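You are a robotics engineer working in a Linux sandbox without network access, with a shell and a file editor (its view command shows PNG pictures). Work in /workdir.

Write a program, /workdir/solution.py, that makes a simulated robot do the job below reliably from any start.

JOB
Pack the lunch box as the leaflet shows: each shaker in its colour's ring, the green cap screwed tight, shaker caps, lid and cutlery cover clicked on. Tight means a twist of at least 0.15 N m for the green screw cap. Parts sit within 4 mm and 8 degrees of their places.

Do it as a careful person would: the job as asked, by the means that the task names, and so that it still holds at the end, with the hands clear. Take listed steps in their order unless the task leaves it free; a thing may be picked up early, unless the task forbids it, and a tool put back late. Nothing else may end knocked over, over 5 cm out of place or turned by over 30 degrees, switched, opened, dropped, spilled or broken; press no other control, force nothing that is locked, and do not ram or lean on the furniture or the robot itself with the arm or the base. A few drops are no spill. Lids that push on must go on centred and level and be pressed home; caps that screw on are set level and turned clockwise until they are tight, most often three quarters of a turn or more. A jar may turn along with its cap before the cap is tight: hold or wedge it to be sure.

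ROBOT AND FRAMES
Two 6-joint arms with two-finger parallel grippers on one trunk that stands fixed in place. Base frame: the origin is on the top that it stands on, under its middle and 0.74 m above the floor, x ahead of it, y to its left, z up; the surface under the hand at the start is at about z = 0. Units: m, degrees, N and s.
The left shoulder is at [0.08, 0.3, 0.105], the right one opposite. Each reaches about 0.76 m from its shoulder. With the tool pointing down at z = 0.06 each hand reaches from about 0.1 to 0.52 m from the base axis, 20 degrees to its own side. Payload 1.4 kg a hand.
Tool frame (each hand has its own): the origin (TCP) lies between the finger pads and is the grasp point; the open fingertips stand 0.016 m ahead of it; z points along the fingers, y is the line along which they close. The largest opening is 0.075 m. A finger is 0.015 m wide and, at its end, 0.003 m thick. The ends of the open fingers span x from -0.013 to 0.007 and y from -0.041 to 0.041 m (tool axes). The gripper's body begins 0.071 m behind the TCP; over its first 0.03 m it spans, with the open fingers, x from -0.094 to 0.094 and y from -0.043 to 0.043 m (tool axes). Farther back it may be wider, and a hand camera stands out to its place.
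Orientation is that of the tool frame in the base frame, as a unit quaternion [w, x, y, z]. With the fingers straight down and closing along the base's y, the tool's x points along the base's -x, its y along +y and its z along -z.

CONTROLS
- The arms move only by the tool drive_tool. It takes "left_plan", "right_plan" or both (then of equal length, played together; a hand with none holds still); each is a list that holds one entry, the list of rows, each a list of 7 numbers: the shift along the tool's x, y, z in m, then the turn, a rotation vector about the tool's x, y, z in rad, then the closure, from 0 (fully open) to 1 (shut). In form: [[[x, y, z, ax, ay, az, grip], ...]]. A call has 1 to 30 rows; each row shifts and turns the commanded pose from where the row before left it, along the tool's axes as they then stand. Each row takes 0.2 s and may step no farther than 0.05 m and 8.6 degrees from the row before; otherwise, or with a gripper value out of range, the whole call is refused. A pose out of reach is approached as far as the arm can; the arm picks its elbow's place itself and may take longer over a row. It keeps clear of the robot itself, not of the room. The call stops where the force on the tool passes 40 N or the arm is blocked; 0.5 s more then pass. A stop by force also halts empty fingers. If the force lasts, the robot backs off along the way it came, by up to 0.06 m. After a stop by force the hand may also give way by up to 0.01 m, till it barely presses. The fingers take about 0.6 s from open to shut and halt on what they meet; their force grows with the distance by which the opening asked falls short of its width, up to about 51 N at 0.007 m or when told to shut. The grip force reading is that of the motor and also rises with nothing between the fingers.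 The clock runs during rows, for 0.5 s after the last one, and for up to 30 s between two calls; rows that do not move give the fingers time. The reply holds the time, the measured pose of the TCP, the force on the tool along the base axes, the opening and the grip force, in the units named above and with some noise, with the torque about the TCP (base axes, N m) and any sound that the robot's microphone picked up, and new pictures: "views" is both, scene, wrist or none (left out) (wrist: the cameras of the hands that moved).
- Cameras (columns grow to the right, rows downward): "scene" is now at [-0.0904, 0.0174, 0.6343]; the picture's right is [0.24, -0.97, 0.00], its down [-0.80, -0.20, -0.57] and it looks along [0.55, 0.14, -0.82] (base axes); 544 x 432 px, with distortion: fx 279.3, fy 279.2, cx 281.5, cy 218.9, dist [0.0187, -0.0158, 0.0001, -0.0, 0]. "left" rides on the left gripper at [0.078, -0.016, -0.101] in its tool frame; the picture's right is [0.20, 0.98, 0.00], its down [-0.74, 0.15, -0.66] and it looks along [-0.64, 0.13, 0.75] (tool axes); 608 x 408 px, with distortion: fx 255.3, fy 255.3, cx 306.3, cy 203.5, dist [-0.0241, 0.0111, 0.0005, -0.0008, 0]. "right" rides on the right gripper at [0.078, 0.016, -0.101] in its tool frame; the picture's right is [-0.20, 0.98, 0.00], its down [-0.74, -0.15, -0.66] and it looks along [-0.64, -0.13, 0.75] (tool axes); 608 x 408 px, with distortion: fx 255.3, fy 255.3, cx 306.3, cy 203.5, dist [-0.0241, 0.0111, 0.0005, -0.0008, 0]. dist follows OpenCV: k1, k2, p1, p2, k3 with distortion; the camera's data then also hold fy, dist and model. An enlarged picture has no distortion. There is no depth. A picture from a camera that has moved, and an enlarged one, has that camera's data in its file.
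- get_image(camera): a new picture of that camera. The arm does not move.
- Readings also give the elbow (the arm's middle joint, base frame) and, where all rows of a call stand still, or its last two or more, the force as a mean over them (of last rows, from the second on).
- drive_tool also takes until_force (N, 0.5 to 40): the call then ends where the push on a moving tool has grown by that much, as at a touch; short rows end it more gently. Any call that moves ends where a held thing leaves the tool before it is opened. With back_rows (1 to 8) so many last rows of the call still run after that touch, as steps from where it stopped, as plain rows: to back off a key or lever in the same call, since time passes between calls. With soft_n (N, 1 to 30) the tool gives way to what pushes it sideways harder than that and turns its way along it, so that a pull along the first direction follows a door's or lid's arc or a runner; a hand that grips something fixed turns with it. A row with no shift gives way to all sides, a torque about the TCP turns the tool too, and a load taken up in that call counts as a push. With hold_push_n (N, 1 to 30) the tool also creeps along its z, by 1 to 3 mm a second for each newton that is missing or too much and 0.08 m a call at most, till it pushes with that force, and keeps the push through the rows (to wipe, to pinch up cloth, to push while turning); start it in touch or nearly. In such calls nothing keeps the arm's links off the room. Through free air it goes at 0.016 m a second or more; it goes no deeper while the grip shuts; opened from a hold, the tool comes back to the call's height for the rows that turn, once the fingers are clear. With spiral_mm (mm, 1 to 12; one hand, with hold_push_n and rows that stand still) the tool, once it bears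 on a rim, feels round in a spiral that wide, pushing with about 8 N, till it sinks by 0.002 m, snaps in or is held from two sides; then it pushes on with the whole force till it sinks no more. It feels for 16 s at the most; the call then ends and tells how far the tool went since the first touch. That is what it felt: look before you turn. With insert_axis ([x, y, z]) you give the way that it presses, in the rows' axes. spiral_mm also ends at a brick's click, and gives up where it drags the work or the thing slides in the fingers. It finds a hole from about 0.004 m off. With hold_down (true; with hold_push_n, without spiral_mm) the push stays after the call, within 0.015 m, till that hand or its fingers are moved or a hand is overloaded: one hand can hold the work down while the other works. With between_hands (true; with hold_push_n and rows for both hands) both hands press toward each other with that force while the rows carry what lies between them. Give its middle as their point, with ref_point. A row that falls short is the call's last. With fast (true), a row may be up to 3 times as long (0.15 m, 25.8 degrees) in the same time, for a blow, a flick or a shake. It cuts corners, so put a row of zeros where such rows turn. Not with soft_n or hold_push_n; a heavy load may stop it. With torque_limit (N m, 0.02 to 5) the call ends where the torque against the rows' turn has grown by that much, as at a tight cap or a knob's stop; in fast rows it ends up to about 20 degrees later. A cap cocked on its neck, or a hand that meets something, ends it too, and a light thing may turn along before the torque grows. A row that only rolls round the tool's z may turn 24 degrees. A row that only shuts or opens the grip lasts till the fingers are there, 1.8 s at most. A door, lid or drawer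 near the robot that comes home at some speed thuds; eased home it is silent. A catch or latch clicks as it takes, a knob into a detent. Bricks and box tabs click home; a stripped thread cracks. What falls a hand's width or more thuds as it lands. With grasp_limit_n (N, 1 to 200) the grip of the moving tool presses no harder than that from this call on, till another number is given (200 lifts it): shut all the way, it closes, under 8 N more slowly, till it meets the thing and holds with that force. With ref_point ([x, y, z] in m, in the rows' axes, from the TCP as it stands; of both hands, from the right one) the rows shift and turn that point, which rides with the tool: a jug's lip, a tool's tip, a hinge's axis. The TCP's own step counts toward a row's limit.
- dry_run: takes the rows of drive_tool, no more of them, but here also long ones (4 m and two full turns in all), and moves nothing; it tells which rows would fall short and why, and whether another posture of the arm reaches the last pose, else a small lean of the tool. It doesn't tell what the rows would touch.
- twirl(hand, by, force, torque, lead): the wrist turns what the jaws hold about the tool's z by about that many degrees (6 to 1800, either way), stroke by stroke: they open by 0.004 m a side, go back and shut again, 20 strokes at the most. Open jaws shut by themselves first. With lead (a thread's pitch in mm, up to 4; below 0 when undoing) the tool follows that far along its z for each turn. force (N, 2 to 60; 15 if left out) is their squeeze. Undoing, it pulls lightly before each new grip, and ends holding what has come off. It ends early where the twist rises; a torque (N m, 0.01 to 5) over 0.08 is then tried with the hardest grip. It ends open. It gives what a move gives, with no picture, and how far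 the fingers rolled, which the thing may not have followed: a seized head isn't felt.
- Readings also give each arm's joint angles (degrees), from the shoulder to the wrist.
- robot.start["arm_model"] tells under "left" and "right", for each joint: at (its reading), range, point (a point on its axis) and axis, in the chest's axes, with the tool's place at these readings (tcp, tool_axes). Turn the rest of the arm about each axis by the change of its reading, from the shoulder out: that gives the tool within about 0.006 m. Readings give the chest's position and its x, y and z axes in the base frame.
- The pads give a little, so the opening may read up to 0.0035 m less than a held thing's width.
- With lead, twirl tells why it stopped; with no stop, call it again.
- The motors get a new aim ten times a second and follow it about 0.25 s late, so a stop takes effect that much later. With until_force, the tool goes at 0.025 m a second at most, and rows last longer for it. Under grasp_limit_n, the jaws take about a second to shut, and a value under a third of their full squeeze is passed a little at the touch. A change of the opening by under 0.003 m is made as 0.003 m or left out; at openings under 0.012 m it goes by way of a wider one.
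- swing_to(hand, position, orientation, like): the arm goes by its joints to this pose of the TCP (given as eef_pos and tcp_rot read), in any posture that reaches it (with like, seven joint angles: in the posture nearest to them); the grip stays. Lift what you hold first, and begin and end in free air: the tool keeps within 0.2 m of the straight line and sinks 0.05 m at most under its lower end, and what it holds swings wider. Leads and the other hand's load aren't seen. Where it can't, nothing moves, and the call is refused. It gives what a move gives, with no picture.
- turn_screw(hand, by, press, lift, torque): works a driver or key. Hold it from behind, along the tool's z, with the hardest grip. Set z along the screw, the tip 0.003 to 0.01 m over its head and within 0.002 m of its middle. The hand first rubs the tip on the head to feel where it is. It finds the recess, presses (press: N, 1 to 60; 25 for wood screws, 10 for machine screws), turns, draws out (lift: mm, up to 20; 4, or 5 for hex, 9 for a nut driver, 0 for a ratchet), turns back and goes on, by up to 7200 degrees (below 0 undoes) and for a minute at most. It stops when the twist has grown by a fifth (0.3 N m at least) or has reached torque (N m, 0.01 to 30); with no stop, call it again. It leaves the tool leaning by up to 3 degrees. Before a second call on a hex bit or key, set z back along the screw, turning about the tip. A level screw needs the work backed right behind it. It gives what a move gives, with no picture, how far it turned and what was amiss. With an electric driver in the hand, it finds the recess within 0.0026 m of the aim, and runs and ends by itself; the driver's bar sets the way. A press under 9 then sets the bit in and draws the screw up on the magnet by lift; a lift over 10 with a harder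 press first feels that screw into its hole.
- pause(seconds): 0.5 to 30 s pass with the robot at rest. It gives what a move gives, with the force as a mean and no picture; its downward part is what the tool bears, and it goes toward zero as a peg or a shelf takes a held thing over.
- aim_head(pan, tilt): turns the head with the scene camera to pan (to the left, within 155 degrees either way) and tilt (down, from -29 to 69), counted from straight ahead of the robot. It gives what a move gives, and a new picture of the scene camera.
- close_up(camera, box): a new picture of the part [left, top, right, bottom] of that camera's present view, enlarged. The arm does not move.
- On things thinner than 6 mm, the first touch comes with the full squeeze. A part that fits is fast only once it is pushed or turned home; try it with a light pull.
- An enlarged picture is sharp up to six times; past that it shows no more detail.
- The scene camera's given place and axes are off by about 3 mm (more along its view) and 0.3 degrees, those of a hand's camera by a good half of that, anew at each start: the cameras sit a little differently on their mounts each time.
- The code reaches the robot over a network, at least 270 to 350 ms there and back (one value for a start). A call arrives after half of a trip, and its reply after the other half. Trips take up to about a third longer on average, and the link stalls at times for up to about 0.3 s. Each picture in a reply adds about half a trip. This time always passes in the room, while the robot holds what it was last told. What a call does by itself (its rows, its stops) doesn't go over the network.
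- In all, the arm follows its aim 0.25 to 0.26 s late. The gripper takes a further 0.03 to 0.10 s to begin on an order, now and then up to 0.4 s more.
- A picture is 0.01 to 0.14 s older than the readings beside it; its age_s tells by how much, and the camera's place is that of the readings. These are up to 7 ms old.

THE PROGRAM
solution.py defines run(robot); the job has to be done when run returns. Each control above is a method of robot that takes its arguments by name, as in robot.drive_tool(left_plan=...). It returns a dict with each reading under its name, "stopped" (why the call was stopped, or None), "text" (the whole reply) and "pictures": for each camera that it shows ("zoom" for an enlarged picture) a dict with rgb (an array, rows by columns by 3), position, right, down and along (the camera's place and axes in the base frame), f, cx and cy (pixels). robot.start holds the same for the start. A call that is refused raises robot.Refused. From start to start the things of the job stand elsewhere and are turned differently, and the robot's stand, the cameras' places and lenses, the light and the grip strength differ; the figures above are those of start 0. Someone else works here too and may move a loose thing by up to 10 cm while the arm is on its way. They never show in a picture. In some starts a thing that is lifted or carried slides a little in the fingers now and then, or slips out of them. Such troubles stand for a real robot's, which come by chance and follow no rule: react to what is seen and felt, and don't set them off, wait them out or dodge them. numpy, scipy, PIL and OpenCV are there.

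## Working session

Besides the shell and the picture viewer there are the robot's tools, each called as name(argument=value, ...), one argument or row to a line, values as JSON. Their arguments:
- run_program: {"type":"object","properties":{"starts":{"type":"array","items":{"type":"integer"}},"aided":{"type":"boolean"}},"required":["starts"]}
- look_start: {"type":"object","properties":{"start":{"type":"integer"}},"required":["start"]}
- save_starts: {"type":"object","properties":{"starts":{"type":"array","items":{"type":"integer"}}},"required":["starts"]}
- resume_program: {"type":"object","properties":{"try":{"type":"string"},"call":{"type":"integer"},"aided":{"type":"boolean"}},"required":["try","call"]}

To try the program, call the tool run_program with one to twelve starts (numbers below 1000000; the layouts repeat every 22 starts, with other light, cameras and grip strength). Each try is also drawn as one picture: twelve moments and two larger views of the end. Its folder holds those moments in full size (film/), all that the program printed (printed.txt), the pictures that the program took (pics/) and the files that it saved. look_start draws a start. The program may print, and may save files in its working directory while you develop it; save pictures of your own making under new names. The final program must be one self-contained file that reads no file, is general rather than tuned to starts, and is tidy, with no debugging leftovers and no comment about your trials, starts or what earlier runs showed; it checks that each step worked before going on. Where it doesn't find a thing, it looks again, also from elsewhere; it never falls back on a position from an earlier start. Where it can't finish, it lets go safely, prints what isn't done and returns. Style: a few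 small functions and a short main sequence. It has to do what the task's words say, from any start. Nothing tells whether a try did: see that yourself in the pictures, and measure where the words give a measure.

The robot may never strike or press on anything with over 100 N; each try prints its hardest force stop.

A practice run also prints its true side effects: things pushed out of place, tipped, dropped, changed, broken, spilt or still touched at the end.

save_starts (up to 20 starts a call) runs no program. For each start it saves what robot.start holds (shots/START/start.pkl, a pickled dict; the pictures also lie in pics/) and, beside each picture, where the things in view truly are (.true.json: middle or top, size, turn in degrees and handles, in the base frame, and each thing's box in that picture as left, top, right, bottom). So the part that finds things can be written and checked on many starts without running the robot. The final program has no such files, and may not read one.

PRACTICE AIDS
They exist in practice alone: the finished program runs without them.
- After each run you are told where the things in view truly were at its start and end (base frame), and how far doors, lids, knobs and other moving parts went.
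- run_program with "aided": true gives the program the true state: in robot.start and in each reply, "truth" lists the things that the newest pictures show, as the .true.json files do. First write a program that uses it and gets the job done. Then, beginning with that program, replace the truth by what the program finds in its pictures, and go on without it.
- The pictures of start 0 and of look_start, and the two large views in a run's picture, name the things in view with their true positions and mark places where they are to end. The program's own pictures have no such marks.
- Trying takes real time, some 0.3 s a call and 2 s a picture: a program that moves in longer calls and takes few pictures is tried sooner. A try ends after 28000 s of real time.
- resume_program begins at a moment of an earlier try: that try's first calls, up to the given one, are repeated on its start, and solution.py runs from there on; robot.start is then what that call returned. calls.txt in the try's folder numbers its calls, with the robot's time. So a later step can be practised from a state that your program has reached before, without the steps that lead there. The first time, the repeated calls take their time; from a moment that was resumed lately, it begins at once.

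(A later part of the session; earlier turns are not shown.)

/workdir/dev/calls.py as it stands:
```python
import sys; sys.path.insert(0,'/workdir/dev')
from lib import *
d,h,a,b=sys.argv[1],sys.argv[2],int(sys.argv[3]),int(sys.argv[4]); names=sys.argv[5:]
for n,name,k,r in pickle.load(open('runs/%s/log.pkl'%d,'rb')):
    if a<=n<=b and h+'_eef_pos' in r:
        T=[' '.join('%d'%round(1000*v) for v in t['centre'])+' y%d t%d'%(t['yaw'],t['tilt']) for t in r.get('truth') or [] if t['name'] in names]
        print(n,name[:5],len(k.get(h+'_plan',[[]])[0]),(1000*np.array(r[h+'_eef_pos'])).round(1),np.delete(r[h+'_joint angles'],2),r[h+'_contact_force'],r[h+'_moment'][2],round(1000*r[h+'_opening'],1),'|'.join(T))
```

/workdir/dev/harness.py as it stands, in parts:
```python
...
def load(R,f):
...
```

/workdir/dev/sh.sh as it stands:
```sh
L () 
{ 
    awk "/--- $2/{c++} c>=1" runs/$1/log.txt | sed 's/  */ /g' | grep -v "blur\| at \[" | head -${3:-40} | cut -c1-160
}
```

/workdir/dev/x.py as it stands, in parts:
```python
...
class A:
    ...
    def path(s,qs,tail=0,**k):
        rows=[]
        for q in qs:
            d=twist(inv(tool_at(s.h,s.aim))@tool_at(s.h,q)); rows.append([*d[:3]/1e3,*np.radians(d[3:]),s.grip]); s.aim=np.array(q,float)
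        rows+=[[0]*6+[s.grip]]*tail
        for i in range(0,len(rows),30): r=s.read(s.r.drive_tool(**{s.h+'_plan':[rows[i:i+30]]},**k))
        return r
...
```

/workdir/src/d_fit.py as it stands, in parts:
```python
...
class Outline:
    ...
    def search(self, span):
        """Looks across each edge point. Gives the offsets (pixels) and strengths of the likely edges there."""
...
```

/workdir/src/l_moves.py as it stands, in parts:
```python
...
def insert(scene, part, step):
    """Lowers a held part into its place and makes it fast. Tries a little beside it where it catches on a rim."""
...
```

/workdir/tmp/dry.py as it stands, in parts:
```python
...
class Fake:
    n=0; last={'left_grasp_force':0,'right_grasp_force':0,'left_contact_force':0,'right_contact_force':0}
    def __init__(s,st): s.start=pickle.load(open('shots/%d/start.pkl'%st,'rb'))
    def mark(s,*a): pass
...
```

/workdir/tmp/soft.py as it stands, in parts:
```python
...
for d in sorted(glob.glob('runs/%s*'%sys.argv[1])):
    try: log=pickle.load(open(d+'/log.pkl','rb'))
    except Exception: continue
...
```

```bash
cd /workdir; sed -i "s#'shots/%d/start.pkl'%st#'shots/0/start.pkl'#" tmp/dry.py; ls shots | tr '\n' ' '; (python3 tmp/dry.py 50 52 9 12 & python3 tmp/dry.py 79 17 14 18; wait) 2>&1 | cut -c1-300
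```

```text
0 1 10 11 12 13 14 15 16 17 18 19 2 3 4 5 6 7 8 9 50 [246. 364. 132.] 25s 350 calls !!room [  0. -36.   0.  -0.  -0. -10.] [44.  0.] left 0 | longD 3 l0.0 | shortD 6 l12.0 | F1 10 l24.0 | F2 4 l0.0 | ice pack 4 l0.0 | T1 1 l0.0 | T2 20 l45.0 | T3 1 l0.0 | pepper 2 l0.0 | salt 2 l0.0 | pot 2 l0.0 | black cap 3 l24.0 | white cap 0 l0.0 | green cap 1 
52 [314.  57. -90.] 31s 359 calls | longD 2 l12.0 | shortD 5 r24.0 | F1 5 r12.0 | F2 4 r12.0 | ice pack 99 r-45.0* | ice pack 8 l24.0 | T1 1 r0.0 | T2 4 r24.0 | T3 1 r0.0 | pepper 2 r0.0 | salt 0 r0.0 | pot 2 l0.0 | black cap 0 r0.0 | white cap 0 r0.0 | green cap 2 r12.0 | lid 0 l0.0 | spoon 19 l0.0
9 [303. 271. -89.] 27s 353 calls | longD 2 l12.0 | shortD 6 l24.0 | F1 5 l12.0 | F2 4 l0.0 | ice pack 6 l12.0 | T1 3 l-12.0 | T2 1 l0.0 | T3 1 l0.0 | pepper 19 l45.0* | pepper 2 l0.0 | salt 0 l0.0 | pot 2 l0.0 | black cap 6 l35.0 | white cap 0 l0.0 | green cap 1 l0.0 | lid 0 l0.0 | spoon 19 l0.0 | f
12 [245. 378.  -9.] 24s 364 calls !!room [ 24.  24.  -0.  -0.   0. -40.] [76.  0.] left 0 | longD 2 l12.0 | shortD 5 l24.0 | F1 4 l0.0 | F2 4 l0.0 | ice pack 4 l0.0 | T1 4 l-12.0 | T2 1 l0.0 | T3 9 l35.0 | pepper 4 l0.0 | salt 0 l0.0 | pot 2 l0.0 | black cap 1 l12.0 | white cap 0 l0.0 | green cap 3 
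79 [198. 455. -94.] 28s 375 calls !!room [-60. -36.  -3.  -0.  -0.  50.] [72.  0.] left 0 | longD 3 l-12.0 | shortD 6 l12.0 | F1 4 l12.0 | F2 4 l0.0 | ice pack 18 l24.14* | ice pack 4 l0.0 | T1 1 l0.0 | T2 1 l0.0 | T3 3 l0.0 | pepper 2 l0.0 | salt 0 l0.0 | pot 2 l0.0 | black cap 2 l-12.0 | white cap
17 [310. 305. -88.] 28s 355 calls | longD 2 l12.0 | shortD 6 l12.0 | F1 18 r35.0* | F1 4 l0.0 | F2 4 l0.0 | ice pack 4 l0.0 | T1 1 l0.0 | T2 2 l12.0 | T3 4 l12.0 | pepper 2 l0.0 | salt 0 l0.0 | pot 2 l0.0 | black cap 1 l0.0 | white cap 12 l45.0 | green cap 2 l0.0 | lid 0 l0.0 | spoon 20 l12.0 | fork
14 [ 248.  390. -170.] 25s 350 calls !!room [-24. -12.   0.   0.   0. -60.] [83.  0.] left 0 | longD 2 l12.0 | shortD 5 l24.0 | F1 4 l0.0 | F2 5 l12.0 | ice pack 4 l0.0 | T1 1 l0.0 | T2 1 l0.0 | T3 8 l35.0 | pepper 9 l24.0 | salt 0 l0.0 | pot 2 l0.0 | black cap 1 l0.0 | white cap 0 l0.0 | green cap 
18 [298. 198. -92.] 32s 384 calls | longD 2 l12.0 | shortD 5 l24.0 | F1 4 l0.0 | F2 12 r0.0* | F2 4 l0.0 | ice pack 4 l0.0 | T1 2 r12.0 | T2 4 r24.0 | T3 6 r12.0 | pepper 6 l-12.0 | salt 0 l0.0 | pot 3 l12.0 | black cap 1 l0.0 | white cap 8 r0.0* | white cap 0 l0.0 | green cap 3 l24.0 | lid 0 l0.0 |
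```

```bash
cd /workdir; source dev/sh.sh; L 025_start17 "white cap" 60; grep survey runs/025_start17/log.txt
```

```text
--- white cap # 398
plan white cap 12.4 ('left', 45.0) None 11.9 0.3
 locate white cap 0.88 92 [-0.7 -0. -2.3 -0. -0. 0. ]
 locate white cap 1.0 385 [ 0.6 -0.2 -0.5 -0. -0. 0. ]
 grasp white cap [-0.4 -1.3 -0.4 -0.1 -0.1 -0.1] opening 22.3 23.8 52.7
 in hand white cap 0.99 272 [ 2.3 0. -2.7 -0. -0. 0. ]
 locate box 0.75 469 [-2. -0.7 -0.7 -0. 0. -0.3]
 down [ 5.5 1.2 6.2 0.4 -1.7 0.1]
 press 5 [ 5. 2.1 4.9 0.5 -1.6 0.3]
 press 12 [ 5.3 2.4 3.4 0.7 -1.7 0.4]
 press 18 [ 4.2 -0.4 -1.1 -0.2 -1.4 0.5]
 press 24 [ 4.3 -4.5 -12.9 -1.4 -0.7 0. ]
 press 30 [ 4.4 -5.5 -15.9 -1.6 -0.5 -0.4]
 press 35 [ 3.4 -5.8 -18.1 -1.8 -0.4 -0.5]
 press 41 [ 4.2 -5.6 -20.1 -1.7 -0.2 -0.7]
 caught [ 4.2 -5.6 -20.1 -1.7 -0.2 -0.7]
 in hand white cap 0.27 284 [-0.4 0.9 -1.9 -0. -0. -0. ]
 locate box 0.8 464 [ 0. 0.5 -0. -0. -0. 0. ]
 down [ 6.8 2.5 3.1 0.9 -1.7 -0.5]
 press 5 [ 6.3 2.9 1.8 0.8 -1.4 -0.3]
 press 12 [ 5.6 2.4 0.9 0.7 -1.3 -0.3]
 press 18 [ 5.1 0.9 -1.9 0. -1.1 -0.2]
 press 24 [ 4.4 -1.5 -4.4 -0.7 -0.9 -0.3]
 press 30 [ 4.1 -2.4 -5.3 -0.8 -0.8 -0.1]
 press 35 [ 4. -2.8 -5.8 -1. -0.6 -0.1]
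#444 STOP stopped in row 3 (left hand): the force on the tool passed its limit at 40 N (the readings are from after the stop); the commanded pose is now the mea
 caught [ 7.5 3. 3.1 0.8 -2. -0.2]
 in hand white cap 0.27 299 [ 0.9 0.7 -2.7 -0. -0. 0. ]
 locate box 0.77 470 [ 0.3 -0.1 0. -0. 0. 0. ]
 down [ 3.1 1.3 3.3 0.3 -0.8 -0. ]
 press 5 [ 2.1 1.2 2.3 0.4 -0.6 0.2]
 press 12 [ 1.6 1. 1.5 0.2 -0.6 0.2]
 press 18 [ 0.8 -2. -3.1 -0.8 -0.3 0.2]
 press 24 [-0.2 -2.4 -3.8 -0.9 -0.2 0.4]
 press 30 [-0.1 -3.8 -4.6 -1.1 -0.1 0.2]
 press 35 [ 0. -4.4 -5.1 -1.3 -0.1 0.3]
#465 STOP stopped in row 3 (left hand): the force on the tool passed its limit at 42 N (the readings are from after the stop); the commanded pose is now the mea
 caught [ 3.1 1.6 3.8 0.5 -1.5 0.3]
 in hand white cap 0.29 300 [ 0.5 -0.1 -0.6 -0. -0. 0. ]
 locate box 0.75 455 [ 0.7 0.5 -0. -0. -0. 0.1]
 down [ 7.9 6. 9.8 1.8 -2.3 -0.4]
 press 5 [ 9.5 13.3 8.4 3.6 -2.7 -0.4]
 caught [ 9.5 13.3 8.4 3.6 -2.7 -0.4]
 in hand white cap 0.29 277 [ 0.2 -0.1 -0.3 -0. -0. -0. ]
 locate box 0.8 468 [ 0.1 0.2 -0.2 0. 0. 0.1]
 down [ 8.7 7.8 11.1 2.3 -2.6 -0.5]
 press 5 [ 8.9 10.2 9.2 2.9 -2.5 -0.3]
 caught [ 8.9 10.2 9.2 2.9 -2.5 -0.3]
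 in hand white cap 0.31 309 [ 0.4 -0.1 0.2 0. -0. -0. ]
 locate box 0.77 473 [ 0.3 0.5 0. -0. 0. 0. ]
 down [ 1.7 2.5 0.6 0.8 -0.5 0. ]
 press 5 [ 1. 2.7 -0.5 0.6 -0.3 0. ]
 press 12 [ 0.8 2. -1.7 0.5 -0.2 0.1]
 press 18 [ 0.3 0.4 -4.2 -0.1 -0. 0. ]
 press 24 [-0.5 -2.2 -7.2 -0.3 0.2 -0.1]
 press 30 [-0.4 -2.5 -7.9 -0.4 0.3 -0.1]
 press 35 [-0.7 -2.6 -8.7 -0.4 0.5 -0.3]
 press 41 [-1.1 -2.8 -9.2 -0.5 0.6 -0.3]
 caught [-1.1 -2.8 -9.2 -0.5 0.6 -0.3]
TROUBLE the white cap does not go into its place
survey (array([ 8. , -0.4]), {'frittata 1': array([-0., -0., -6., -1.]), 'tomato 2': array([-0., -1., -4.,  0.]), 'green cap': array([1., 5., 0., 0.]), 'white cap': array([-12.,  -6.,  -0.,   0.])})
```

```bash
cd /workdir; ls runs/025_start17/fits | awk -F_ '$1>=398 && $1<=440' | tr '\n' ' '; python3 dev/calls.py 025_start17 left 400 428 'white shaker cap' 'salt shaker' | cut -c1-200
```

```text
401_1_white_cap.jpg 401_2_white_cap.jpg 404_3_white_cap.jpg 411_4_white_cap.jpg 411_5_box.jpg 411_6_salt_shaker.jpg 431_0_salt_shaker.jpg 431_7_white_cap.jpg 431_8_white_cap.jpg 431_9_box.jpg 400 drive 7 [623.7  23.   51.5] [26.1 55.9 47.7 31.9 89.4 -1.5] [-1.0, 0.5, 1.6] -0.04 53.3 339 240 26 y-71 t0|630 24 6 y-155 t0
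402 drive 9 [622.5  23.7  50.8] [26.1 55.  49.8 30.4 89.2 -1.7] [0.5, 0.7, 1.2] -0.04 40.3 339 240 26 y-71 t0|630 24 6 y-155 t0
403 drive 10 [622.6  22.9  50. ] [26.2 54.8 50.5 29.6 89.5 -1.3] [-0.5, 0.5, 1.1] -0.06 40.3 339 240 26 y-71 t0|630 24 6 y-155 t0
405 drive 6 [624.2  21.7  24.8] [26.2 56.2 53.6 25.2 89.5 -1.3] [1.0, 0.1, 1.2] -0.02 40.3 339 240 26 y-71 t0|630 24 6 y-155 t0
406 drive 6 [624.   21.2  19.5] [26.3 56.3 54.6 23.9 89.5 -1.3] [0.6, 0.3, 0.5] -0.07 40.3 339 240 26 y-71 t0|630 24 6 y-155 t0
407 drive 3 [624.1  21.   19.3] [26.3 56.3 54.6 23.9 89.5 -1.3] [-1.0, 1.5, 1.3] -0.03 22.3 339 240 26 y-71 t0|630 23 6 y-155 t0
408 drive 6 [622.6  22.5  42.5] [26.2 55.5 50.5 29.4 89.5 -1.3] [-0.3, -0.1, -2.0] -0.03 22.3 339 240 26 y-71 t0|628 24 27 y-155 t1
409 drive 29 [336.8 244.5  82.1] [ -5.1  -4.1 121.9  52.5  48.1 -72.6] [-0.1, -0.2, 1.1] -0.05 22.3 339 240 26 y-71 t0|339 238 74 y162 t1
412 drive 8 [337.4 240.9  84.1] [ -4.2  -4.4 121.8  52.3  48.2 -72.3] [0.4, 0.4, 1.4] -0.04 22.3 339 240 26 y-71 t0|340 235 76 y161 t1
413 drive 8 [336.4 241.4  83.9] [ -4.4  -4.5 122.   52.4  48.2 -72.3] [-0.6, 1.6, 0.9] 0.0 22.3 339 240 26 y-71 t0|339 235 76 y161 t1
414 drive 8 [337.1 242.3  83.5] [ -4.6  -4.2 121.8  52.5  48.1 -72.6] [-0.4, 1.7, 1.7] 0.0 22.3 339 240 26 y-71 t0|340 236 75 y161 t1
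415 drive 11 [336.2 241.4  61.4] [ -4.5  -3.1 126.   46.9  48.1 -72.4] [0.5, 1.3, 4.2] -0.01 22.3 339 240 26 y-71 t1|339 235 53 y161 t1
416 drive 3 [336.7 241.3  61.3] [ -4.4  -3.1 126.   46.6  48.1 -72.2] [-0.3, 1.0, 3.6] -0.02 22.3 339 240 26 y-71 t1|339 235 53 y161 t1
417 drive 7 [338.5 239.5  60.4] [ -4.4  -3.  126.5  45.6  47.4 -72. ] [-0.8, 2.3, 7.9] -0.05 22.3 340 239 25 y-71 t2|341 233 53 y161 t1
418 drive 4 [338.9 238.7  60.2] [ -4.4  -3.  126.7  45.1  47.1 -71.9] [-2.2, 2.2, 9.1] -0.01 22.3 340 239 25 y-70 t2|342 232 53 y161 t2
419 drive 4 [340.  237.3  59.8] [ -4.4  -3.  127.   44.4  46.6 -71.7] [-1.5, 3.4, 9.4] -0.03 22.3 340 239 25 y-69 t2|343 231 53 y161 t3
420 drive 3 [340.7 238.   58.5] [ -4.4  -2.9 127.2  43.8  46.7 -71.5] [-1.4, 1.4, 14.1] 0.0 22.3 340 239 25 y-69 t1|344 231 52 y161 t4
421 drive 3 [341.1 237.8  57. ] [ -4.4  -2.9 127.6  43.2  46.8 -71.3] [-0.8, 3.2, 20.9] -0.02 22.3 340 239 25 y-68 t1|345 231 52 y161 t6
422 drive 3 [338.3 238.   52.5] [ -4.4  -2.3 128.   43.2  46.9 -71.3] [-0.8, 1.8, 23.7] -0.02 22.3 340 240 25 y-68 t1|345 231 52 y160 t6
423 drive 3 [334.6 236.6  40.8] [ -4.   -1.  129.2  41.9  47.2 -71.3] [0.9, -2.4, 21.3] 0.0 22.1 339 240 25 y-71 t1|342 230 44 y172 t61
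424 drive 3 [333.7 236.2  37.8] [ -3.9  -0.5 129.5  41.7  47.4 -71.8] [1.3, -1.8, 24.7] -0.05 22.1 339 241 25 y-72 t1|342 229 42 y176 t68
425 drive 3 [333.1 237.1  35.6] [ -3.9  -0.1 129.5  41.8  47.5 -72.1] [1.8, -2.4, 27.9] -0.11 22.1 338 241 25 y-72 t3|341 229 40 y179 t74
426 drive 3 [333.5 236.3  33.6] [ -3.7   0.2 129.6  41.3  47.6 -72.1] [2.9, -2.7, 31.7] -0.1 22.1 339 241 25 y-71 t0|342 227 39 y-178 t77
427 drive 6 [340.8 234.1  42.1] [ -3.7  -0.7 129.1  40.4  46.6 -72.2] [-0.9, -0.3, 4.5] 0.02 22.1 339 241 25 y-69 t1|343 227 40 y-178 t77
428 drive 9 [335.3 241.6  84.5] [ -4.3  -4.9 122.2  52.4  48.4 -72.3] [0.1, -0.1, -1.8] -0.01 22.1 337 244 27 y-71 t15|337 235 81 y-175 t79
```

```bash
cd /workdir; cat > tmp/caps.py <<'EOF'
import sys,re,glob
num=lambda l:[float(x) for x in re.findall(r'-?\d+\.?\d*',l[l.index('['):])]
for name in sys.argv[2:]:
  print('##',name)
  for d in sorted(glob.glob('runs/%s*'%sys.argv[1])):
    cur=None; out=''
    for l in open(d+'/log.txt'):
        if l.startswith('---'): cur=l[4:l.index('#')].strip()
        if cur!=name: continue
        if l.startswith('plan'): out+=' %s'%re.search(r"\('(\w).*?(-?[\d.]+)\)",l).expand(r'\1\2') if '(' in l else ''
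        elif 'in hand' in l: v=num(l); out+=' H%s(%.1f,%.1f)'%(l.split('[')[0].split()[-2],v[0],v[2])
        elif l.startswith('  down'): out+=' d%.1f'%num(l)[2]
        elif l.startswith('  press'): out+=' %.1f'%num(l)[2]
        elif 'caught' in l: out+=' CAUGHT'
        elif 'snap' in l: out+=' *'
        elif 'STOP' in l: out+=' STOP'
    if out: print(d[5:],out[:150])
EOF
python3 tmp/caps.py 02[345] 'black cap' 'white cap' | sed 's/_start/ /'
```

```text
## black cap
023 25  l0.0 H0.95(-0.3,0.5) d0.1 -0.4 -1.1 -2.3 * -5.2
023 44  r24.0 H0.85(1.5,-1.8) d1.7 0.5 -1.3 * -3.5
023 46  l0.0 H0.96(-0.5,0.5) d0.8 -0.5 -1.3 -1.7 * -3.3
023 48  r0.0 H0.9(0.5,0.0) d0.3 -0.3 * -2.5
023 60  l0.0 H0.83(-1.2,-0.1) d0.6 0.1 -0.3 -0.7 -2.3 * -5.6
024 23  l12.0 H0.94(-0.1,-0.0) d0.6 -0.2 -1.2 -2.0 * -5.9
024 24  l0.0 H0.84(0.4,-0.4) d1.1 0.3 -0.2 * -2.7
024 32  r12.0 H0.95(-1.1,-0.5) d0.8 0.1 -1.5 -2.7 -3.8 * -7.2
024 48  r-12.0 H0.96(-0.3,-0.2) d0.7 -1.0 * -3.1
025 15  l0.0 H0.86(0.4,-0.2) d0.9 0.3 -0.7 * -2.5
025 17  l0.0 H0.77(0.6,-0.4) d1.0 0.2 -0.7 * -2.2
025 19  r12.0 H0.94(-0.6,0.4) d0.7 -0.4 -1.7 -2.7 -3.8 * -6.4
025 49  r35.0 r45.0 H1.0(0.7,-2.5) l0.0 H0.86(0.7,-0.4) d0.4 -0.3 -1.0 -1.5 * -6.0
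025 50  l24.0 H1.0(1.2,-0.9) d0.9 0.5 * -1.2
025 51  r12.0 H0.89(-0.6,-0.5) d1.5 0.7 -0.2 -1.3 * -2.8
025 52  r0.0 H0.83(-0.4,-0.5) d0.7 -0.6 -1.4 -2.7 * -4.7
## white cap
023 25  l0.0 H0.99(-0.6,0.4) d0.8 0.2 -0.3 * -1.9
023 44  l0.0 H0.81(-0.3,-0.2) d0.8 0.4 -0.1 -0.2 * -3.1
023 46  l0.0 H0.94(-0.2,-0.3) d1.2 0.7 0.2 -0.4 -3.1 * -5.2
023 48  r-12.0 H0.92(2.6,0.6) d0.9 -0.6 * -2.5
023 60  l0.0 l-12.0 H0.63(10.7,-11.6) d13.3 12.7 CAUGHT H0.59(1.2,-0.2) d14.0 13.3 CAUGHT H0.72(-0.7,-1.3) d15.0 14.3 CAUGHT H0.67(-0.4,0.8) d14.2 * 12.6
024 23  r35.0 H0.97(-0.6,-1.1) d2.4 0.3 -2.6 -4.7 STOP CAUGHT H0.99(0.6,0.8) d1.6 -0.5 -3.4 -6.0 STOP CAUGHT H0.98(-0.2,0.1) d6.5 4.6 1.9 -3.3 STOP CAUGHT H0
024 24  l0.0 H0.9(0.6,0.9) d0.6 -0.1 -0.9 * -1.9
024 32  r12.0 H0.99(-1.8,-0.3) d5.2 2.9 -1.5 -3.0 -4.1 * -7.9
024 48  r-12.0 H0.88(0.2,0.2) d0.7 -0.6 * -2.9
025 15  l0.0 H0.84(0.6,-0.8) d1.1 0.5 * -1.0
025 17  l45.0 H0.99(2.3,-2.7) d6.2 4.9 3.4 -1.1 -12.9 -15.9 -18.1 -20.1 CAUGHT H0.27(-0.4,-1.9) d3.1 1.8 0.9 -1.9 -4.4 -5.3 -5.8 STOP CAUGHT H0.27(0.9,-2.7) 
025 19  l0.0 H0.87(0.2,0.0) d0.5 -0.3 * -2.2
025 49  r12.0 H0.96(0.9,-2.7) d3.2 1.8 0.4 -0.9 * -3.1
025 50  l0.0 H0.73(0.8,-0.5) d0.9 0.6 -0.2 * -2.6
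025 51  l0.0 H0.78(0.5,-1.0) d1.2 0.6 -0.7 -1.2 * -4.1
025 52  r0.0 H0.92(-0.2,-0.3) d1.3 0.4 -0.7 -1.4 -2.5 -4.3 * -9.1
```

```bash
cd /workdir; cat dev/held.py; python3 - <<'EOF'
import re,glob
num=lambda l:[float(x) for x in re.findall(r'-?\d+\.?\d*',l[l.index('['):])]
for d in sorted(glob.glob('/workdir/runs/02[0-5]*')):
    pl=''
    for l in open(d+'/log.txt'):
        if l.startswith('plan') and '(' in l: pl=re.search(r"\('(\w).*?(-?[\d.]+)\)",l).expand(r'\1\2')
        if l.startswith('---'): n=l.split('#')[1].strip()
        if 'in hand' in l:
            v=num(l)
            if max(abs(v[0]),abs(v[2]))>3: print(d[14:],n,pl,re.sub(r'\s+',' ',l[9:].strip()))
EOF
```

```text
"""held.py RUN...: error of the held part's fit against the truth, relative to the box (in the tool's axes)."""
import sys; sys.path.insert(0,'/workdir/dev')
from sv import *
for d in [d for a in sys.argv[1:] for d in sorted(glob.glob('runs/%s*'%a))]:
    print(d); last=None
    for k in pickle.load(open(d+'/kept.pkl','rb')):
        n=k['name'].rstrip(' 123'); T=k['truth'].get(TRUE.get(n,n)); B=k['truth'].get('lunch box')
        if not T or not B or 'box' not in k['parts']: continue
        kind=THINGS[k['name']]; mid=(kind.points.min(0)+kind.points.max(0))/2
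        t=min((1000*np.array(t['centre']) for t in T),key=lambda c:norm(c-k['pose'][:3,3]))
        t=carried(k['parts']['box']@inv(truth_pose(B[0])),t)
        e=[k['tool'][:3,:3].T@(carried(k[w],mid)-t) for w in('guess','pose')]
        if (k['name'],k['n']//40)!=last: print(' ',k['n'],k['name'],k['hand'][0],'guess',e[0].round(1),'fit',e[1].round(1))
        last=k['name'],k['n']//40
020_start3 135 l12.0 frittata 1 1.0 292 [-0.8 -0.1 3.1 0.1 -1.8 0.3]
020_start3 400 l12.0 pot 0.94 293 [-0.1 0.2 5.6 0. -0.5 0. ]
020_start3 482 l-24.0 green cap 0.84 309 [-1.8 -0.1 3.1 0. 0. 0. ]
021_start27 150 l24.0 frittata 1 0.93 325 [ 0.3 -0.1 3.1 -0.1 -3.2 0.2]
021_start27 193 r-12.0 ice pack 0.93 303 [-3.4 -0.2 -0.3 0.2 2.6 0.4]
021_start27 387 r45.0 black cap 0.99 258 [-1.8 -0.1 3.9 -0. 0. 0. ]
021_start35 216 l0.0 frittata 2 0.97 296 [-1.2 -0.1 4.7 0.2 0.3 0.9]
023_start44 208 r0.0 ice pack 0.98 326 [-0.8 -0.6 3.7 -0.5 1.2 0.2]
023_start46 154 r24.0 frittata 1 0.93 325 [-0.1 0.5 4.2 -0. -1.1 -0.2]
023_start48 266 r12.0 frittata 1 0.95 319 [ 0.5 0.4 5.2 -0.5 -3.7 -1.1]
023_start57 80 l0.0 long divider 0.96 161 [ 0. 0.6 -3.2 0.4 9.9 -0.2]
023_start57 344 l12.0 long divider 0.59 278 [-0.1 0.2 -3.2 0.1 6.3 0.1]
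023_start60 389 l12.0 pot 0.93 295 [ 0.6 0.8 5.5 -0.3 -2.4 0. ]
023_start60 439 l-12.0 white cap 0.63 196 [ 10.7 -0.9 -11.6 -0. -0. -0. ]
024_start23 150 l24.0 frittata 1 1.0 333 [-1.4 0.3 3.3 0.6 -2.8 0.1]
024_start23 401 r35.0 white cap 0.87 220 [ 0.8 0.3 -6.7 0. -0. -0. ]
024_start23 401 r35.0 white cap 0.74 218 [ 2.3 0.6 -3.7 0. -0. -0. ]
024_start24 169 l0.0 frittata 2 0.94 308 [-1.4 1. 6.5 0.2 0.1 0.9]
024_start24 192 l0.0 ice pack 0.93 342 [-1.3 0.9 5. -0.6 1.1 -0.6]
024_start48 574 l24.0 lid 0.75 902 [ 1.4 -0.1 3.7 -0.3 1.9 0.2]
024_start48 574 l24.0 lid 0.68 914 [0.1 0. 5.4 0.2 0.1 0.3]
025_start50 344 l24.0 frittata 1 1.0 336 [ 0.4 0.5 3.2 1. -2.1 -0.6]
025_start50 489 l0.0 pepper shaker 0.94 231 [ 2.8 0.5 -4.2 0.4 -0.8 -0.1]
025_start51 220 l12.0 frittata 2 0.91 343 [ 6. -0.2 8.9 3.2 -8. -1. ]
025_start79 382 l0.0 frittata 2 1.0 319 [-0.9 0.2 8.4 -0.2 -0.8 0.6]
```

```bash
cd /workdir; source dev/sh.sh; L 025_start15 "green cap" 42 | cut -c1-110; python3 tmp/caps.py 02[345] 'lid' 'cover' | sed 's/_start/ /'
```

```text
--- green cap # 487
plan green cap 1.6 ('left', 0.0) None 0.0 1.6
 locate green cap 0.91 164 [ 0.4 0.1 1.9 0. 0. -0. ]
 locate green cap 0.82 392 [ 0.3 0. -0.2 0. 0. -0. ]
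 grasp green cap [ 0.8 -0.1 1.4 -0.2 0.3 0.1] opening 41.1 43 45.2
 in hand green cap 0.89 302 [-0.1 0.1 0.1 0. 0. -0. ]
 locate box 0.8 391 [-0.1 -0.1 -0.1 -0.1 0. -0. ]
 down [-0.8 0.1 5.1 0.4 0.9 0.1]
 turn 14 0.06 0.72 [ -1.9 -0.7 4. 0.6 1.1 -29.3] [0.5, -0.5, 14.9]
 turn 14 0.07 0.56 [ -0.3 -2.1 -0.6 0.2 0.6 -29.4] [1.6, 0.2, 12.7]
 turn 14 0.08 0.4 [ -3. 0.2 0.8 0.6 1.4 -29.6] [1.6, 0.2, 12.6]
 turn 14 0.05 0.72 [ -1.7 -1.1 0.7 0.4 0.6 -29.3] [1.6, 0.0, 12.8]
 turn 14 0.02 0.46 [ -1.8 -1.3 -0.2 0.3 0.7 -29.5] [2.3, -1.3, 13.5]
 turn 14 0.03 0.4 [ -0.8 -1.4 0.5 0.7 0.7 -29.6] [1.6, -0.9, 13.2]
 turn 14 0.08 0.4 [ -1. -1.5 0.4 0.4 0.6 -29.6] [0.7, -0.5, 14.5]
 turn 14 0.05 0.56 [ -0.6 -1.1 -0.4 0.3 0.7 -29.4] [1.6, 1.2, 12.4]
 turn 14 0.05 0.31 [ -0.7 -1. 0.6 0.6 0.6 -29.7] [1.8, -0.3, 12.8]
 turn 14 0.17 1.38 [ -0.8 -1.3 0. 0.6 0.3 -28.6] [2.3, 0.4, 13.0]
 turn 26 0.18 1.29 [ -1.9 -2. -2.1 0.3 0.7 -28.7] [0.8, 0.0, 22.3]
 turn 26 0.23 1.54 [ -0.5 -3.4 -2.9 0.2 -0. -28.5] [1.7, -0.2, 23.9]
 turn 26 0.22 1.29 [ -1.7 -2.2 -2.2 0.2 0.5 -28.7] [0.8, -1.1, 22.9]
 turn 26 0.21 1.29 [ -2.3 -1.8 -2.2 0.3 0.7 -28.7] [0.4, 0.2, 22.8]
 turn 26 0.18 1.13 [ -0.5 -3.2 -3.3 0.2 -0. -28.9] [0.1, 0.1, 23.1]
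 turn 26 0.2 1.39 [ -1.9 -2. -2. 0.6 0.6 -28.6] [0.8, 0.2, 22.2]
 turn 26 0.21 1.44 [ -0.4 -3.2 -3. 0. -0.2 -28.6] [0.9, -0.3, 22.5]
 turn 26 0.22 1.13 [ -1.3 -2.4 -2.8 -0. 0.6 -28.9] [1.0, -1.4, 22.7]
 caught [-2. -2.7 1.6 -0.6 1.2 29.8]
 in hand green cap 0.83 310 [-1.5 -0.2 -0.5 -0. -0. 0. ]
 locate box 0.72 403 [ 1. -1.1 -0.2 -0. 0. -1. ]
 down [-1. 0.1 1.7 0.3 0.7 -0.2]
 turn 14 0.12 0.85 [ -1.7 -0.9 0.9 -0.3 0.9 -29.1] [1.1, 0.4, 11.2]
 turn 14 0.18 0.69 [ -1.4 -1. 0.9 0. 0.9 -29.3] [0.5, -1.9, 13.6]
 turn 26 0.19 1.11 [ -0.4 -2.9 -2.3 -0.2 0.2 -28.9] [0.8, 0.2, 21.7]
 turn 26 0.22 1.27 [ -1.1 -1.3 -1.9 0. 0.7 -28.7] [0.0, 0.9, 22.0]
 turn 26 0.19 1.01 [ -1.6 -0.4 -4.7 0.2 0.7 -29. ] [0.6, 1.3, 19.6]
 turn 26 0.21 1.26 [ -0.4 -3.3 -2.9 -0.4 0.3 -28.7] [1.4, -0.6, 21.5]
 turn 26 0.22 1.27 [ -1.5 -2.8 -1.6 -0.4 0.6 -28.7] [0.3, 0.3, 22.1]
 turn 26 0.19 1.01 [ -1. -3.1 -2.3 -0.4 0.3 -29. ] [0.3, -0.3, 23.3]
 turn 26 0.23 1.11 [ -1.5 -2.4 -1.5 -0.1 0.6 -28.9] [0.5, -0.8, 23.8]
 turn 26 0.26 1.26 [ -0.3 -3. -2. -0.5 0.1 -28.7] [0.5, -0.9, 21.8]
 turn 26 0.25 1.27 [ -1.4 -2.8 -2.6 -0.1 0.6 -28.7] [0.5, -0.3, 22.7]
 turn 26 0.19 0.85 [ -0.8 -3.2 -2.4 -0.6 0.3 -29.2] [0.1, -0.5, 22.6]
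## lid
023 25  l0.0 H0.87(-0.9,0.8) d0.6 -0.1 -1.3 * -2.2
023 44  l0.0 H0.82(-0.6,1.9) d0.6 -1.4 -2.0 * -2.9
023 48  l12.0 H0.8(-0.2,-0.4) d8.9 7.0 CAUGHT H0.75(-0.4,-0.3) d4.3 2.5 0.9 -0.0 -2.3 -3.9 * -9.1
023 60  l24.0 H0.83(0.1,3.0) d1.0 -0.2 -2.3 -3.5 * -8.4
024 23  l0.0 H0.83(-0.3,0.0) d1.3 0.6 -0.8 * -2.2
024 24  l0.0 H0.85(-0.1,0.6) d1.5 0.6 -0.3 * -1.7
024 32  l0.0 H0.85(0.7,0.6) d0.8 -0.1 -1.1 * -2.5
024 48  l24.0 STOP l24.0 H0.75(0.8,-0.3) d11.2 9.8 CAUGHT H0.76(0.0,-0.4) d11.1 9.9 CAUGHT H0.75(1.4,3.7) d12.1 10.9 CAUGHT H0.68(0.1,5.4) d4.9 2.1 0.3 -1.5 
025 15  l0.0 H0.83(-0.8,-0.0) d0.9 0.1 -0.7 -1.1 -4.7 * -6.2
025 19  l0.0 H0.85(-1.3,0.7) d1.0 -0.2 -1.3 -1.8 * -3.5
025 49  l0.0 H0.8(0.0,0.1) d0.8 -0.1 -0.7 -1.1 -4.5 * -5.6
025 50  l12.0 H0.89(-0.7,0.2) d0.8 0.3 * -2.0
025 51  l0.0 H0.82(0.3,0.1) d0.8 0.1 -0.9 * -2.3
025 52  l0.0 H0.79(0.9,0.2) d1.2 0.6 -0.7 * -2.6
## cover
023 25  l45.0 H0.9(1.9,1.4) d3.0 2.2 * 0.1
023 44  l45.0 H0.73(1.1,-0.3) d4.6 3.1 CAUGHT H0.65(0.2,0.6) l45.0 H0.77(1.2,0.4) l0.0 H0.78(0.2,0.6) d1.5 * 0.2
023 48  l12.0 H0.96(-1.2,0.5) d3.1 2.1 0.4 * -1.6
023 60  l35.0 H0.87(0.5,0.3) d1.8 1.3 0.2 * -4.6
024 23  l45.0 H0.86(0.8,-0.4) d1.7 0.8 * -1.0
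024 24  l45.0 H0.81(-0.1,0.1) l0.0 STOP l0.0 H0.76(0.8,0.0) d1.5 * 0.6
024 32  l24.0 H0.93(0.9,0.1) d2.0 0.9 * -0.5
024 48  l24.0 H0.95(-1.2,0.9) d3.5 2.0 * -1.1
025 15  l35.0 l45.0 l24.0 H0.94(0.9,0.4) d2.2 1.8 -0.8 * -3.8
025 19  l35.0 l45.0 l12.0 H0.95(-1.2,0.2) d4.7 4.4 3.9 0.1 -0.4 -0.4 STOP CAUGHT H0.98(-0.3,0.2) d2.3 1.8 * 0.9
025 49  l12.0 H0.96(1.3,0.8) d2.8 1.7 * 1.3
025 50  l45.0 H0.79(0.8,-0.2) d1.8 1.1 * -1.0
025 51  l24.0 H0.91(1.3,-0.9) d2.2 * 0.7
025 52  l12.0 H0.97(1.6,0.1) d2.8 1.8 1.1 * -0.6
```

```bash
cd /workdir; ls runs/025_start15 | grep -v ^ck_; cat runs/025_start15/printed.txt | head; cat > tmp/screw.py <<'EOF'
import sys,re,glob
for d in sorted(glob.glob('runs/%s*'%sys.argv[1])):
    out=[]
    for l in open(d+'/log.txt'):
        if l.startswith('  turn'):
            w=l.split(); out.append('%s:%02d/%.1f/%d'%(w[1],100*float(w[2]),float(w[3]),float(w[-1][:-1])))
    if out: print(d[5:],len(out),'free %.2f'%(sum(float(o.split('/')[1]) for o in out[1:7])/6),' '.join(out[8:16]))
EOF
python3 tmp/screw.py 02[2345]; python3 dev/calls.py 025_start15 left 500 560 'green screw cap' 'dressing pot' | awk '{print $1,$2,$3,$(NF-9),$(NF-8),$(NF-7),$(NF-6),$(NF-5),$(NF-4),$(NF-3),$(NF-2),$(NF-1),$NF}' | awk 'NR%5==0' | head -14
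```

```text
calls.txt
film
film.png
fits
kept.pkl
lags.pkl
log.pkl
log.txt
pics
printed.txt
solution.py
calls 892 t 2147.2 cpu 95 MB 271
023_start25 11 free 0.63 14:03/0.7/10 14:22/1.7/8 26:42/2.9/21
023_start44 11 free 0.43 14:06/0.2/14 14:28/1.5/14 26:40/2.4/25
023_start46 11 free 0.70 14:03/0.8/12 14:27/2.2/14 26:38/2.7/23
023_start48 12 free 1.45 14:04/1.5/10 14:19/2.6/11 26:28/3.4/21 26:37/3.4/21
023_start60 11 free 0.65 14:05/0.6/11 14:23/1.8/10 26:42/2.8/24
024_start23 11 free 0.45 14:08/0.7/16 14:25/1.7/14 26:35/2.5/22
024_start24 11 free 0.93 14:03/0.7/13 14:26/2.2/12 26:46/3.4/24
024_start32 11 free 0.85 14:08/0.7/13 14:25/1.7/10 26:43/2.7/22
024_start48 11 free 1.13 14:05/1.1/10 14:26/2.2/10 26:35/3.1/23
025_start15 36 free 0.50 14:05/0.3/12 14:17/1.4/13 26:18/1.3/22 26:23/1.5/23 26:22/1.3/22 26:21/1.3/22 26:18/1.1/23 26:20/1.4/22
025_start19 14 free -0.17 14:04/0.2/13 14:20/0.8/13 26:22/1.8/23 26:23/1.8/24 26:24/1.3/25 26:22/1.5/23
025_start49 11 free -0.30 14:06/-0.7/11 14:19/0.6/11 26:35/1.5/21
025_start50 15 free 0.47 14:02/0.7/12 14:13/1.6/12 26:19/1.5/20 26:24/1.8/19 26:22/1.7/20 26:27/2.1/22 26:23/1.8/20
025_start51 25 free 0.12 14:06/-0.1/14 14:20/0.8/13 26:24/1.6/23 26:19/1.3/22 26:24/1.4/22 26:19/1.2/22 26:19/1.3/22 26:19/1.2/23
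025_start52 12 free 0.40 14:07/0.3/12 14:17/1.7/10 26:22/1.9/21 26:37/2.6/22
504 drive 4 41.1 337 295 26 y50 t0|337 295 50 y110 t0
509 drive 3 50.2 337 296 26 y49 t0|337 296 50 y81 t0
514 drive 3 41.3 336 295 27 y46 t2|335 295 50 y22 t2
519 drive 25 41.0 336 295 26 y44 t1|336 295 49 y-38 t1
524 drive 3 41.0 336 294 26 y45 t1|336 294 49 y-37 t1
529 drive 3 41.0 336 294 27 y43 t1|336 294 49 y-97 t1
534 drive 14 50.0 337 295 26 y41 t0|337 295 48 y-156 t0
539 drive 3 50.0 337 294 26 y39 t0|337 294 47 y144 t0
544 drive 3 41.0 336 295 26 y37 t1|335 295 47 y84 t2
549 drive 25 41.0 336 294 26 y36 t1|336 294 47 y24 t1
554 drive 3 41.0 336 294 26 y36 t0|336 294 46 y24 t1
559 drive 3 41.0 336 294 26 y34 t1|336 294 46 y-35 t1
```

```bash
cd /workdir; cat > tmp/screw2.py <<'EOF'
import sys; sys.path.insert(0,'/workdir/dev')
from lib import *
for d in sorted(glob.glob('runs/%s*'%sys.argv[1])):
    try: log=pickle.load(open(d+'/log.pkl','rb'))
    except Exception: continue
    rel=[];pot=[]
    for n,name,k,r in log:
        T={t['name']:t for t in r.get('truth') or []}
        if 'green screw cap' in T and 'dressing pot' in T:
            c,p=T['green screw cap'],T['dressing pot']
            if norm(np.subtract(c['centre'][:2],p['centre'][:2]))<.004 and c['centre'][2]-p['centre'][2]<.026: rel.append(c['yaw']-p['yaw']); pot.append(p['yaw'])
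    if rel:
        rel=np.degrees(np.unwrap(np.radians(rel))); pot=np.degrees(np.unwrap(np.radians(pot))); rel-=rel[0]; pot-=pot[0]
        keep=[0]
        for i in range(len(rel)):
            if abs(rel[i]-rel[keep[-1]])+abs(pot[i]-pot[keep[-1]])>25: keep.append(i)
        print(d[5:],' '.join('%d/%d'%(-rel[i],-pot[i]) for i in keep[8:18]),'end %d/%d'%(-rel[-1],-pot[-1]))
EOF
python3 tmp/screw2.py 02[345]; tail -3 runs/025_start15/calls.txt | cut -c1-200
```

```text
023_start25 432/15 491/16 529/36 539/84 end 540/84
023_start44 430/18 488/20 534/32 540/84 end 540/86
023_start46 430/15 487/17 533/29 539/81 end 539/83
023_start48 425/19 482/21 531/31 541/78 541/135 end 540/136
023_start60 430/18 488/20 530/38 540/86 end 540/87
024_start23 437/15 495/17 531/40 540/90 end 540/92
024_start24 426/13 484/14 532/24 540/73 end 540/74
024_start32 430/7 487/9 533/23 540/74 end 540/75
024_start48 418/24 471/30 527/32 539/76 end 539/77
025_start15 432/14 489/16 531/32 539/83 540/142 540/201 539/260 539/319 539/377 539/436 end 539/1543
025_start19 427/13 486/15 531/26 540/75 540/134 540/193 540/253 end 540/254
025_start49 429/17 486/18 535/27 540/79 end 540/81
025_start50 431/12 489/14 529/32 540/77 540/133 540/192 540/248 540/305 end 539/305
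025_start51 428/12 485/14 528/29 540/76 540/137 540/196 540/257 539/318 539/378 539/437 end 539/920
025_start52 418/21 473/24 524/30 540/71 540/131 end 540/131
890 2139.9 s drive_tool
891 2141.9 s drive_tool
892 2147.2 s drive_tool
```

```bash
cd /workdir; source dev/sh.sh; L 025_start15 "cover" 30 | cut -c1-120; echo; L 025_start19 "cover" 22 | cut -c1-120; for x in "49 black" "50 salt" "79 ice"; do set -- $x; echo; L 025_start$1 $2 12 | cut -c1-120; done
```

```text
--- cover # 816
 locate lid 0.9 1111 [ 0.2 -1. -0. 0.1 -0.1 0.1]
 verify spoon 0.96 201 [ 0.3 -1.4 0.6 0.9 -0.9 -1. ]
 verify fork 1.0 120 [-0.3 -0.7 -0.5 -0.7 0. -1.2]
plan cover 14.1 ('left', 35.0) [280. 100. 60.] 6.1 0.0
 locate cover 0.94 497 [-0.7 3.5 0.4 0.3 0.1 0.8]
TROUBLE the left hand cannot get there with the cover
--- cover # 825
 locate lid 0.9 1111 [ 0.2 -1. -0. 0.1 -0.1 0.1]
 verify spoon 0.95 200 [ 0.3 -1.4 0.6 0.9 -0.9 -0.9]
 verify fork 0.99 120 [-0.2 -0.7 -0.5 -0.7 0.2 -1.1]
plan cover 17.0 ('left', 45.0) [280. 100. 60.] 9.0 0.0
draw 10.902157353409006 [-29. 37. 93. -1. 84. 88.] [603. 531. 54.] [-110. 4.]
 locate cover 0.86 404 [ 1.1 -1.2 -1.5 -0. 0. 0.3]
 lost cover 0.25 158
TROUBLE the cover is not where it was
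--- cover # 843
 locate lid 0.89 1111 [ 0.1 -1. -0.1 0.1 -0.1 0.1]
 verify spoon 0.96 200 [ 0.3 -1.4 0.6 1.2 -0.9 -1. ]
 verify fork 0.97 120 [-0.2 -0.7 -0.4 -0.7 0.3 -1. ]
plan cover 2.6 ('left', 24.0) None 2.6 0.0
 locate cover 0.98 507 [-0. -2. 1.2 0.7 0.5 -0.1]
 locate cover 0.98 510 [-0.2 -0.1 -0.1 -0.1 -0. -0. ]
 grasp cover [ 2. -0.9 0.3 -0.3 0.6 -0.1] opening 49.1 50 45.3
 side view 0.76 [-45. 54. 15. -0. 0. 40.]
 in hand cover 0.94 515 [ 0.9 -0.1 0.4 -0. -1.5 0.2]
 locate lid 0.88 580 [ 0.1 -0.4 0.2 0. -0.1 -0.1]
 down [-0.2 0.1 2.2 -0.1 0. -0.1]
 press 5 [-0. -0.4 1.8 0.2 -0. 0. ]
 press 12 [-0.5 -1.2 -0.8 -0.1 0.1 0.2]

--- cover # 683
 locate lid 0.92 1053 [-2.4 0.7 -1.6 0.3 -0.2 0.3]
 verify spoon 0.97 187 [ 1.2 -0.6 -0.6 1.9 -1.1 -1.1]
 verify fork 0.99 135 [ 0.1 0.2 -0.3 -0.1 -0.6 -1.2]
plan cover 5.7 ('left', 35.0) None 5.5 0.0
 side view 0.8 [ 45. 54. 15. -0. -0. -40.]
 search cover 0.38 278 [-22.9 -3.2 -0. 0. -0. -4.2]
 lost cover 0.61 278
TROUBLE the cover is not where it was
--- cover # 692
 locate lid 0.92 1054 [-2.3 0.7 -1.6 0.3 -0.2 0.3]
 verify spoon 0.97 186 [ 1.2 -0.6 -0.6 1.8 -0.9 -0.9]
 verify fork 0.99 135 [ 0.2 0.1 -0.3 -0.1 -0.5 -1.2]
plan cover 9.5 ('left', 45.0) None 5.9 0.0
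draw 6.391218314027924 [-21. 43. 61. 53. 91. -3.] [537. 484. 58.] [-110. 7.]
 locate cover 0.97 309 [-2.3 -3.2 -6.7 0.3 0.9 -0.2]
 moved cover 0.12 [ 11.2 -16.4 0.3 -0.3 -0.9 -1.3]
 locate cover 0.91 350 [-2.4 0.2 1.2 0.1 1.1 -0.1]
plan cover 0.8 ('left', 12.0) None 0.7 0.0
 locate cover 0.97 279 [-0.2 -0.5 2.2 0.6 -0.7 -0. ]
 locate cover 0.97 286 [-0.1 0. -0.4 0.4 0. 0.1]
 grasp cover [ 0.7 -2.4 -1.4 0.1 -0.4 0.2] opening 10.8 12 52.8

--- black cap # 386
plan black cap 14.1 ('right', 35.0) [160. 20. 0.] 5.4 0.7
 lost black cap 0.37 90
TROUBLE the black cap is not where it was
--- black cap # 388
plan black cap 17.7 ('right', 45.0) [160. 20. 0.] 9.0 0.7
 locate black cap 1.0 88 [ -1.8 4.7 -11.3 0. 0. -0. ]
 locate black cap 0.99 387 [-1.6 -0.4 0.8 0. 0. 0. ]
 grasp black cap [-0.9 -0.6 0.3 0.6 -0.2 0.1] opening 22.2 23.8 44.9
 in hand black cap 1.0 253 [ 0.7 0.2 -2.5 -0. -0. 0. ]
plan black cap 0.7 ('left', 0.0) None 0.0 0.7
 locate black cap 0.99 83 [ 1.1 1. -0.5 0. 0. -0. ]

--- salt shaker # 512
plan salt shaker 5.7 ('left', 24.0) None 0.9 0.2
 lost salt shaker 0.45 129
TROUBLE the salt shaker is not where it was
--- salt shaker # 514
plan salt shaker 7.0 ('left', 35.0) None 0.3 0.2
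 locate salt shaker 0.66 137 [-5.9 -4.9 6.4 0. 0. -0. ]
 locate salt shaker 0.88 376 [ 0.3 0.3 0.1 0. 0. -0. ]
 grasp salt shaker [ 0.6 -0.5 1. -0. 0.1 -0.7] opening 19.0 20 23.2
 in hand salt shaker 0.89 264 [ 1.4 0.3 -1.9 0. -1.5 -0. ]
 locate box 0.71 832 [-0.4 1.4 -0.1 -0. 0.2 -0.1]
 down [-0.1 0.5 0.3 0. -0.2 -0. ]

--- ice pack # 403
plan ice pack 16.5 ('left', 12.14) [340. 380. 0.] 4.8 3.6
 lost ice pack 0.47 191
TROUBLE the ice pack is not where it was
--- ice pack # 406
plan ice pack 18.4 ('left', 24.14) [340. 380. 0.] 6.8 3.6
 locate ice pack 0.96 200 [-0.2 -1.9 -5.5 -1.9 0.9 -0.5]
 locate ice pack 0.98 400 [-0.3 -0. 0.6 0.4 0.3 0.2]
 grasp ice pack [-1.1 0.7 -0.7 -0.4 0. -0. ] opening 48.9 45 23.5
plan ice pack 3.6 ('left', 0.0) None 0.0 3.6
 locate ice pack 0.91 174 [-0.4 0.4 -2. 0. 0.2 -0.2]
 locate ice pack 0.83 400 [-0.1 0. 1.2 0.1 0.2 0. ]
```

```bash
cd /workdir; cat dev/mont.py | head -30; f() { ls runs/$1/fits/* | awk -F/ -v a=$2 -v b=$3 '{split($NF,p,"_"); if (p[1]>=a && p[1]<=b) print}' | grep $4; }; F="$(f 025_start49 386 388 black) $(f 025_start50 512 514 salt) $(f 025_start79 403 406 ice) $(f 025_start15 838 843 cover) $(f 025_start19 688 692 cover)"; echo $F; python3 dev/mont.py 4 1 $F
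```

```text
import sys,cv2,numpy as np
def mont(ims,out,cols=3,scale=1.0,labels=None):
    ims=[cv2.imread(i)[:,:,::-1] if isinstance(i,str) else i for i in ims]
    h=max(i.shape[0] for i in ims); w=max(i.shape[1] for i in ims)
    rows=(len(ims)+cols-1)//cols
    W=np.zeros((rows*h,cols*w,3),np.uint8)
    for k,i in enumerate(ims):
        i=np.ascontiguousarray(i).copy()
        if labels: cv2.putText(i,str(labels[k]),(4,16),0,0.55,(255,0,255),1,cv2.LINE_AA)
        W[k//cols*h:k//cols*h+i.shape[0],k%cols*w:k%cols*w+i.shape[1]]=i
    if scale!=1: W=cv2.resize(W,None,fx=scale,fy=scale,interpolation=cv2.INTER_AREA if scale<1 else cv2.INTER_CUBIC)
    cv2.imwrite(out,W[:,:,::-1])
if __name__=='__main__':
    import os
    f=sys.argv[3:]
    mont(f,'/workdir/tmp/a.png',int(sys.argv[1]),float(sys.argv[2]),[os.path.basename(x)[:-4] for x in f])
def plot(panels,out='/workdir/tmp/a.png',W=1400,H=130,xs=None):
    col=[(255,80,0),(0,0,255),(0,150,0),(150,0,150),(0,150,150),(0,0,0)]
    ims=[]
    for k,ser in enumerate(panels):
        im=np.full((H,W,3),255,np.uint8); lo=min(np.min(s) for s in ser); hi=max(np.max(s) for s in ser)+1e-9
        for s,c in zip(ser,col):
            x=np.linspace(60,W-5,len(s)) if xs is None else 60+(W-65)*(xs[k]-xs[k].min())/np.ptp(xs[k])
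            pts=np.c_[x,H-5-(H-10)*(np.asarray(s)-lo)/(hi-lo)].astype(np.int32)
            if xs is None: cv2.polylines(im,[pts],False,c,1,cv2.LINE_AA)
            else:
                for q in pts: cv2.circle(im,tuple(map(int,q)),2,c,-1)
        cv2.putText(im,'%.2f'%hi,(0,12),0,.45,(0,0,0));cv2.putText(im,'%.2f'%lo,(0,H-4),0,.45,(0,0,0)); im[-1]=0
        ims.append(im)
    cv2.imwrite(out,np.vstack(ims))
runs/025_start49/fits/388_0_black_cap.jpg runs/025_start49/fits/388_9_black_cap.jpg runs/025_start50/fits/514_7_salt_shaker.jpg runs/025_start50/fits/514_8_salt_shaker.jpg runs/025_start79/fits/406_4_ice_pack.jpg runs/025_start79/fits/406_6_ice_pack.jpg runs/025_start15/fits/843_1_cover.jpg runs/025_start19/fits/692_0_cover.jpg runs/025_start19/fits/692_1_cover.jpg runs/025_start19/fits/692_9_cover.jpg
```

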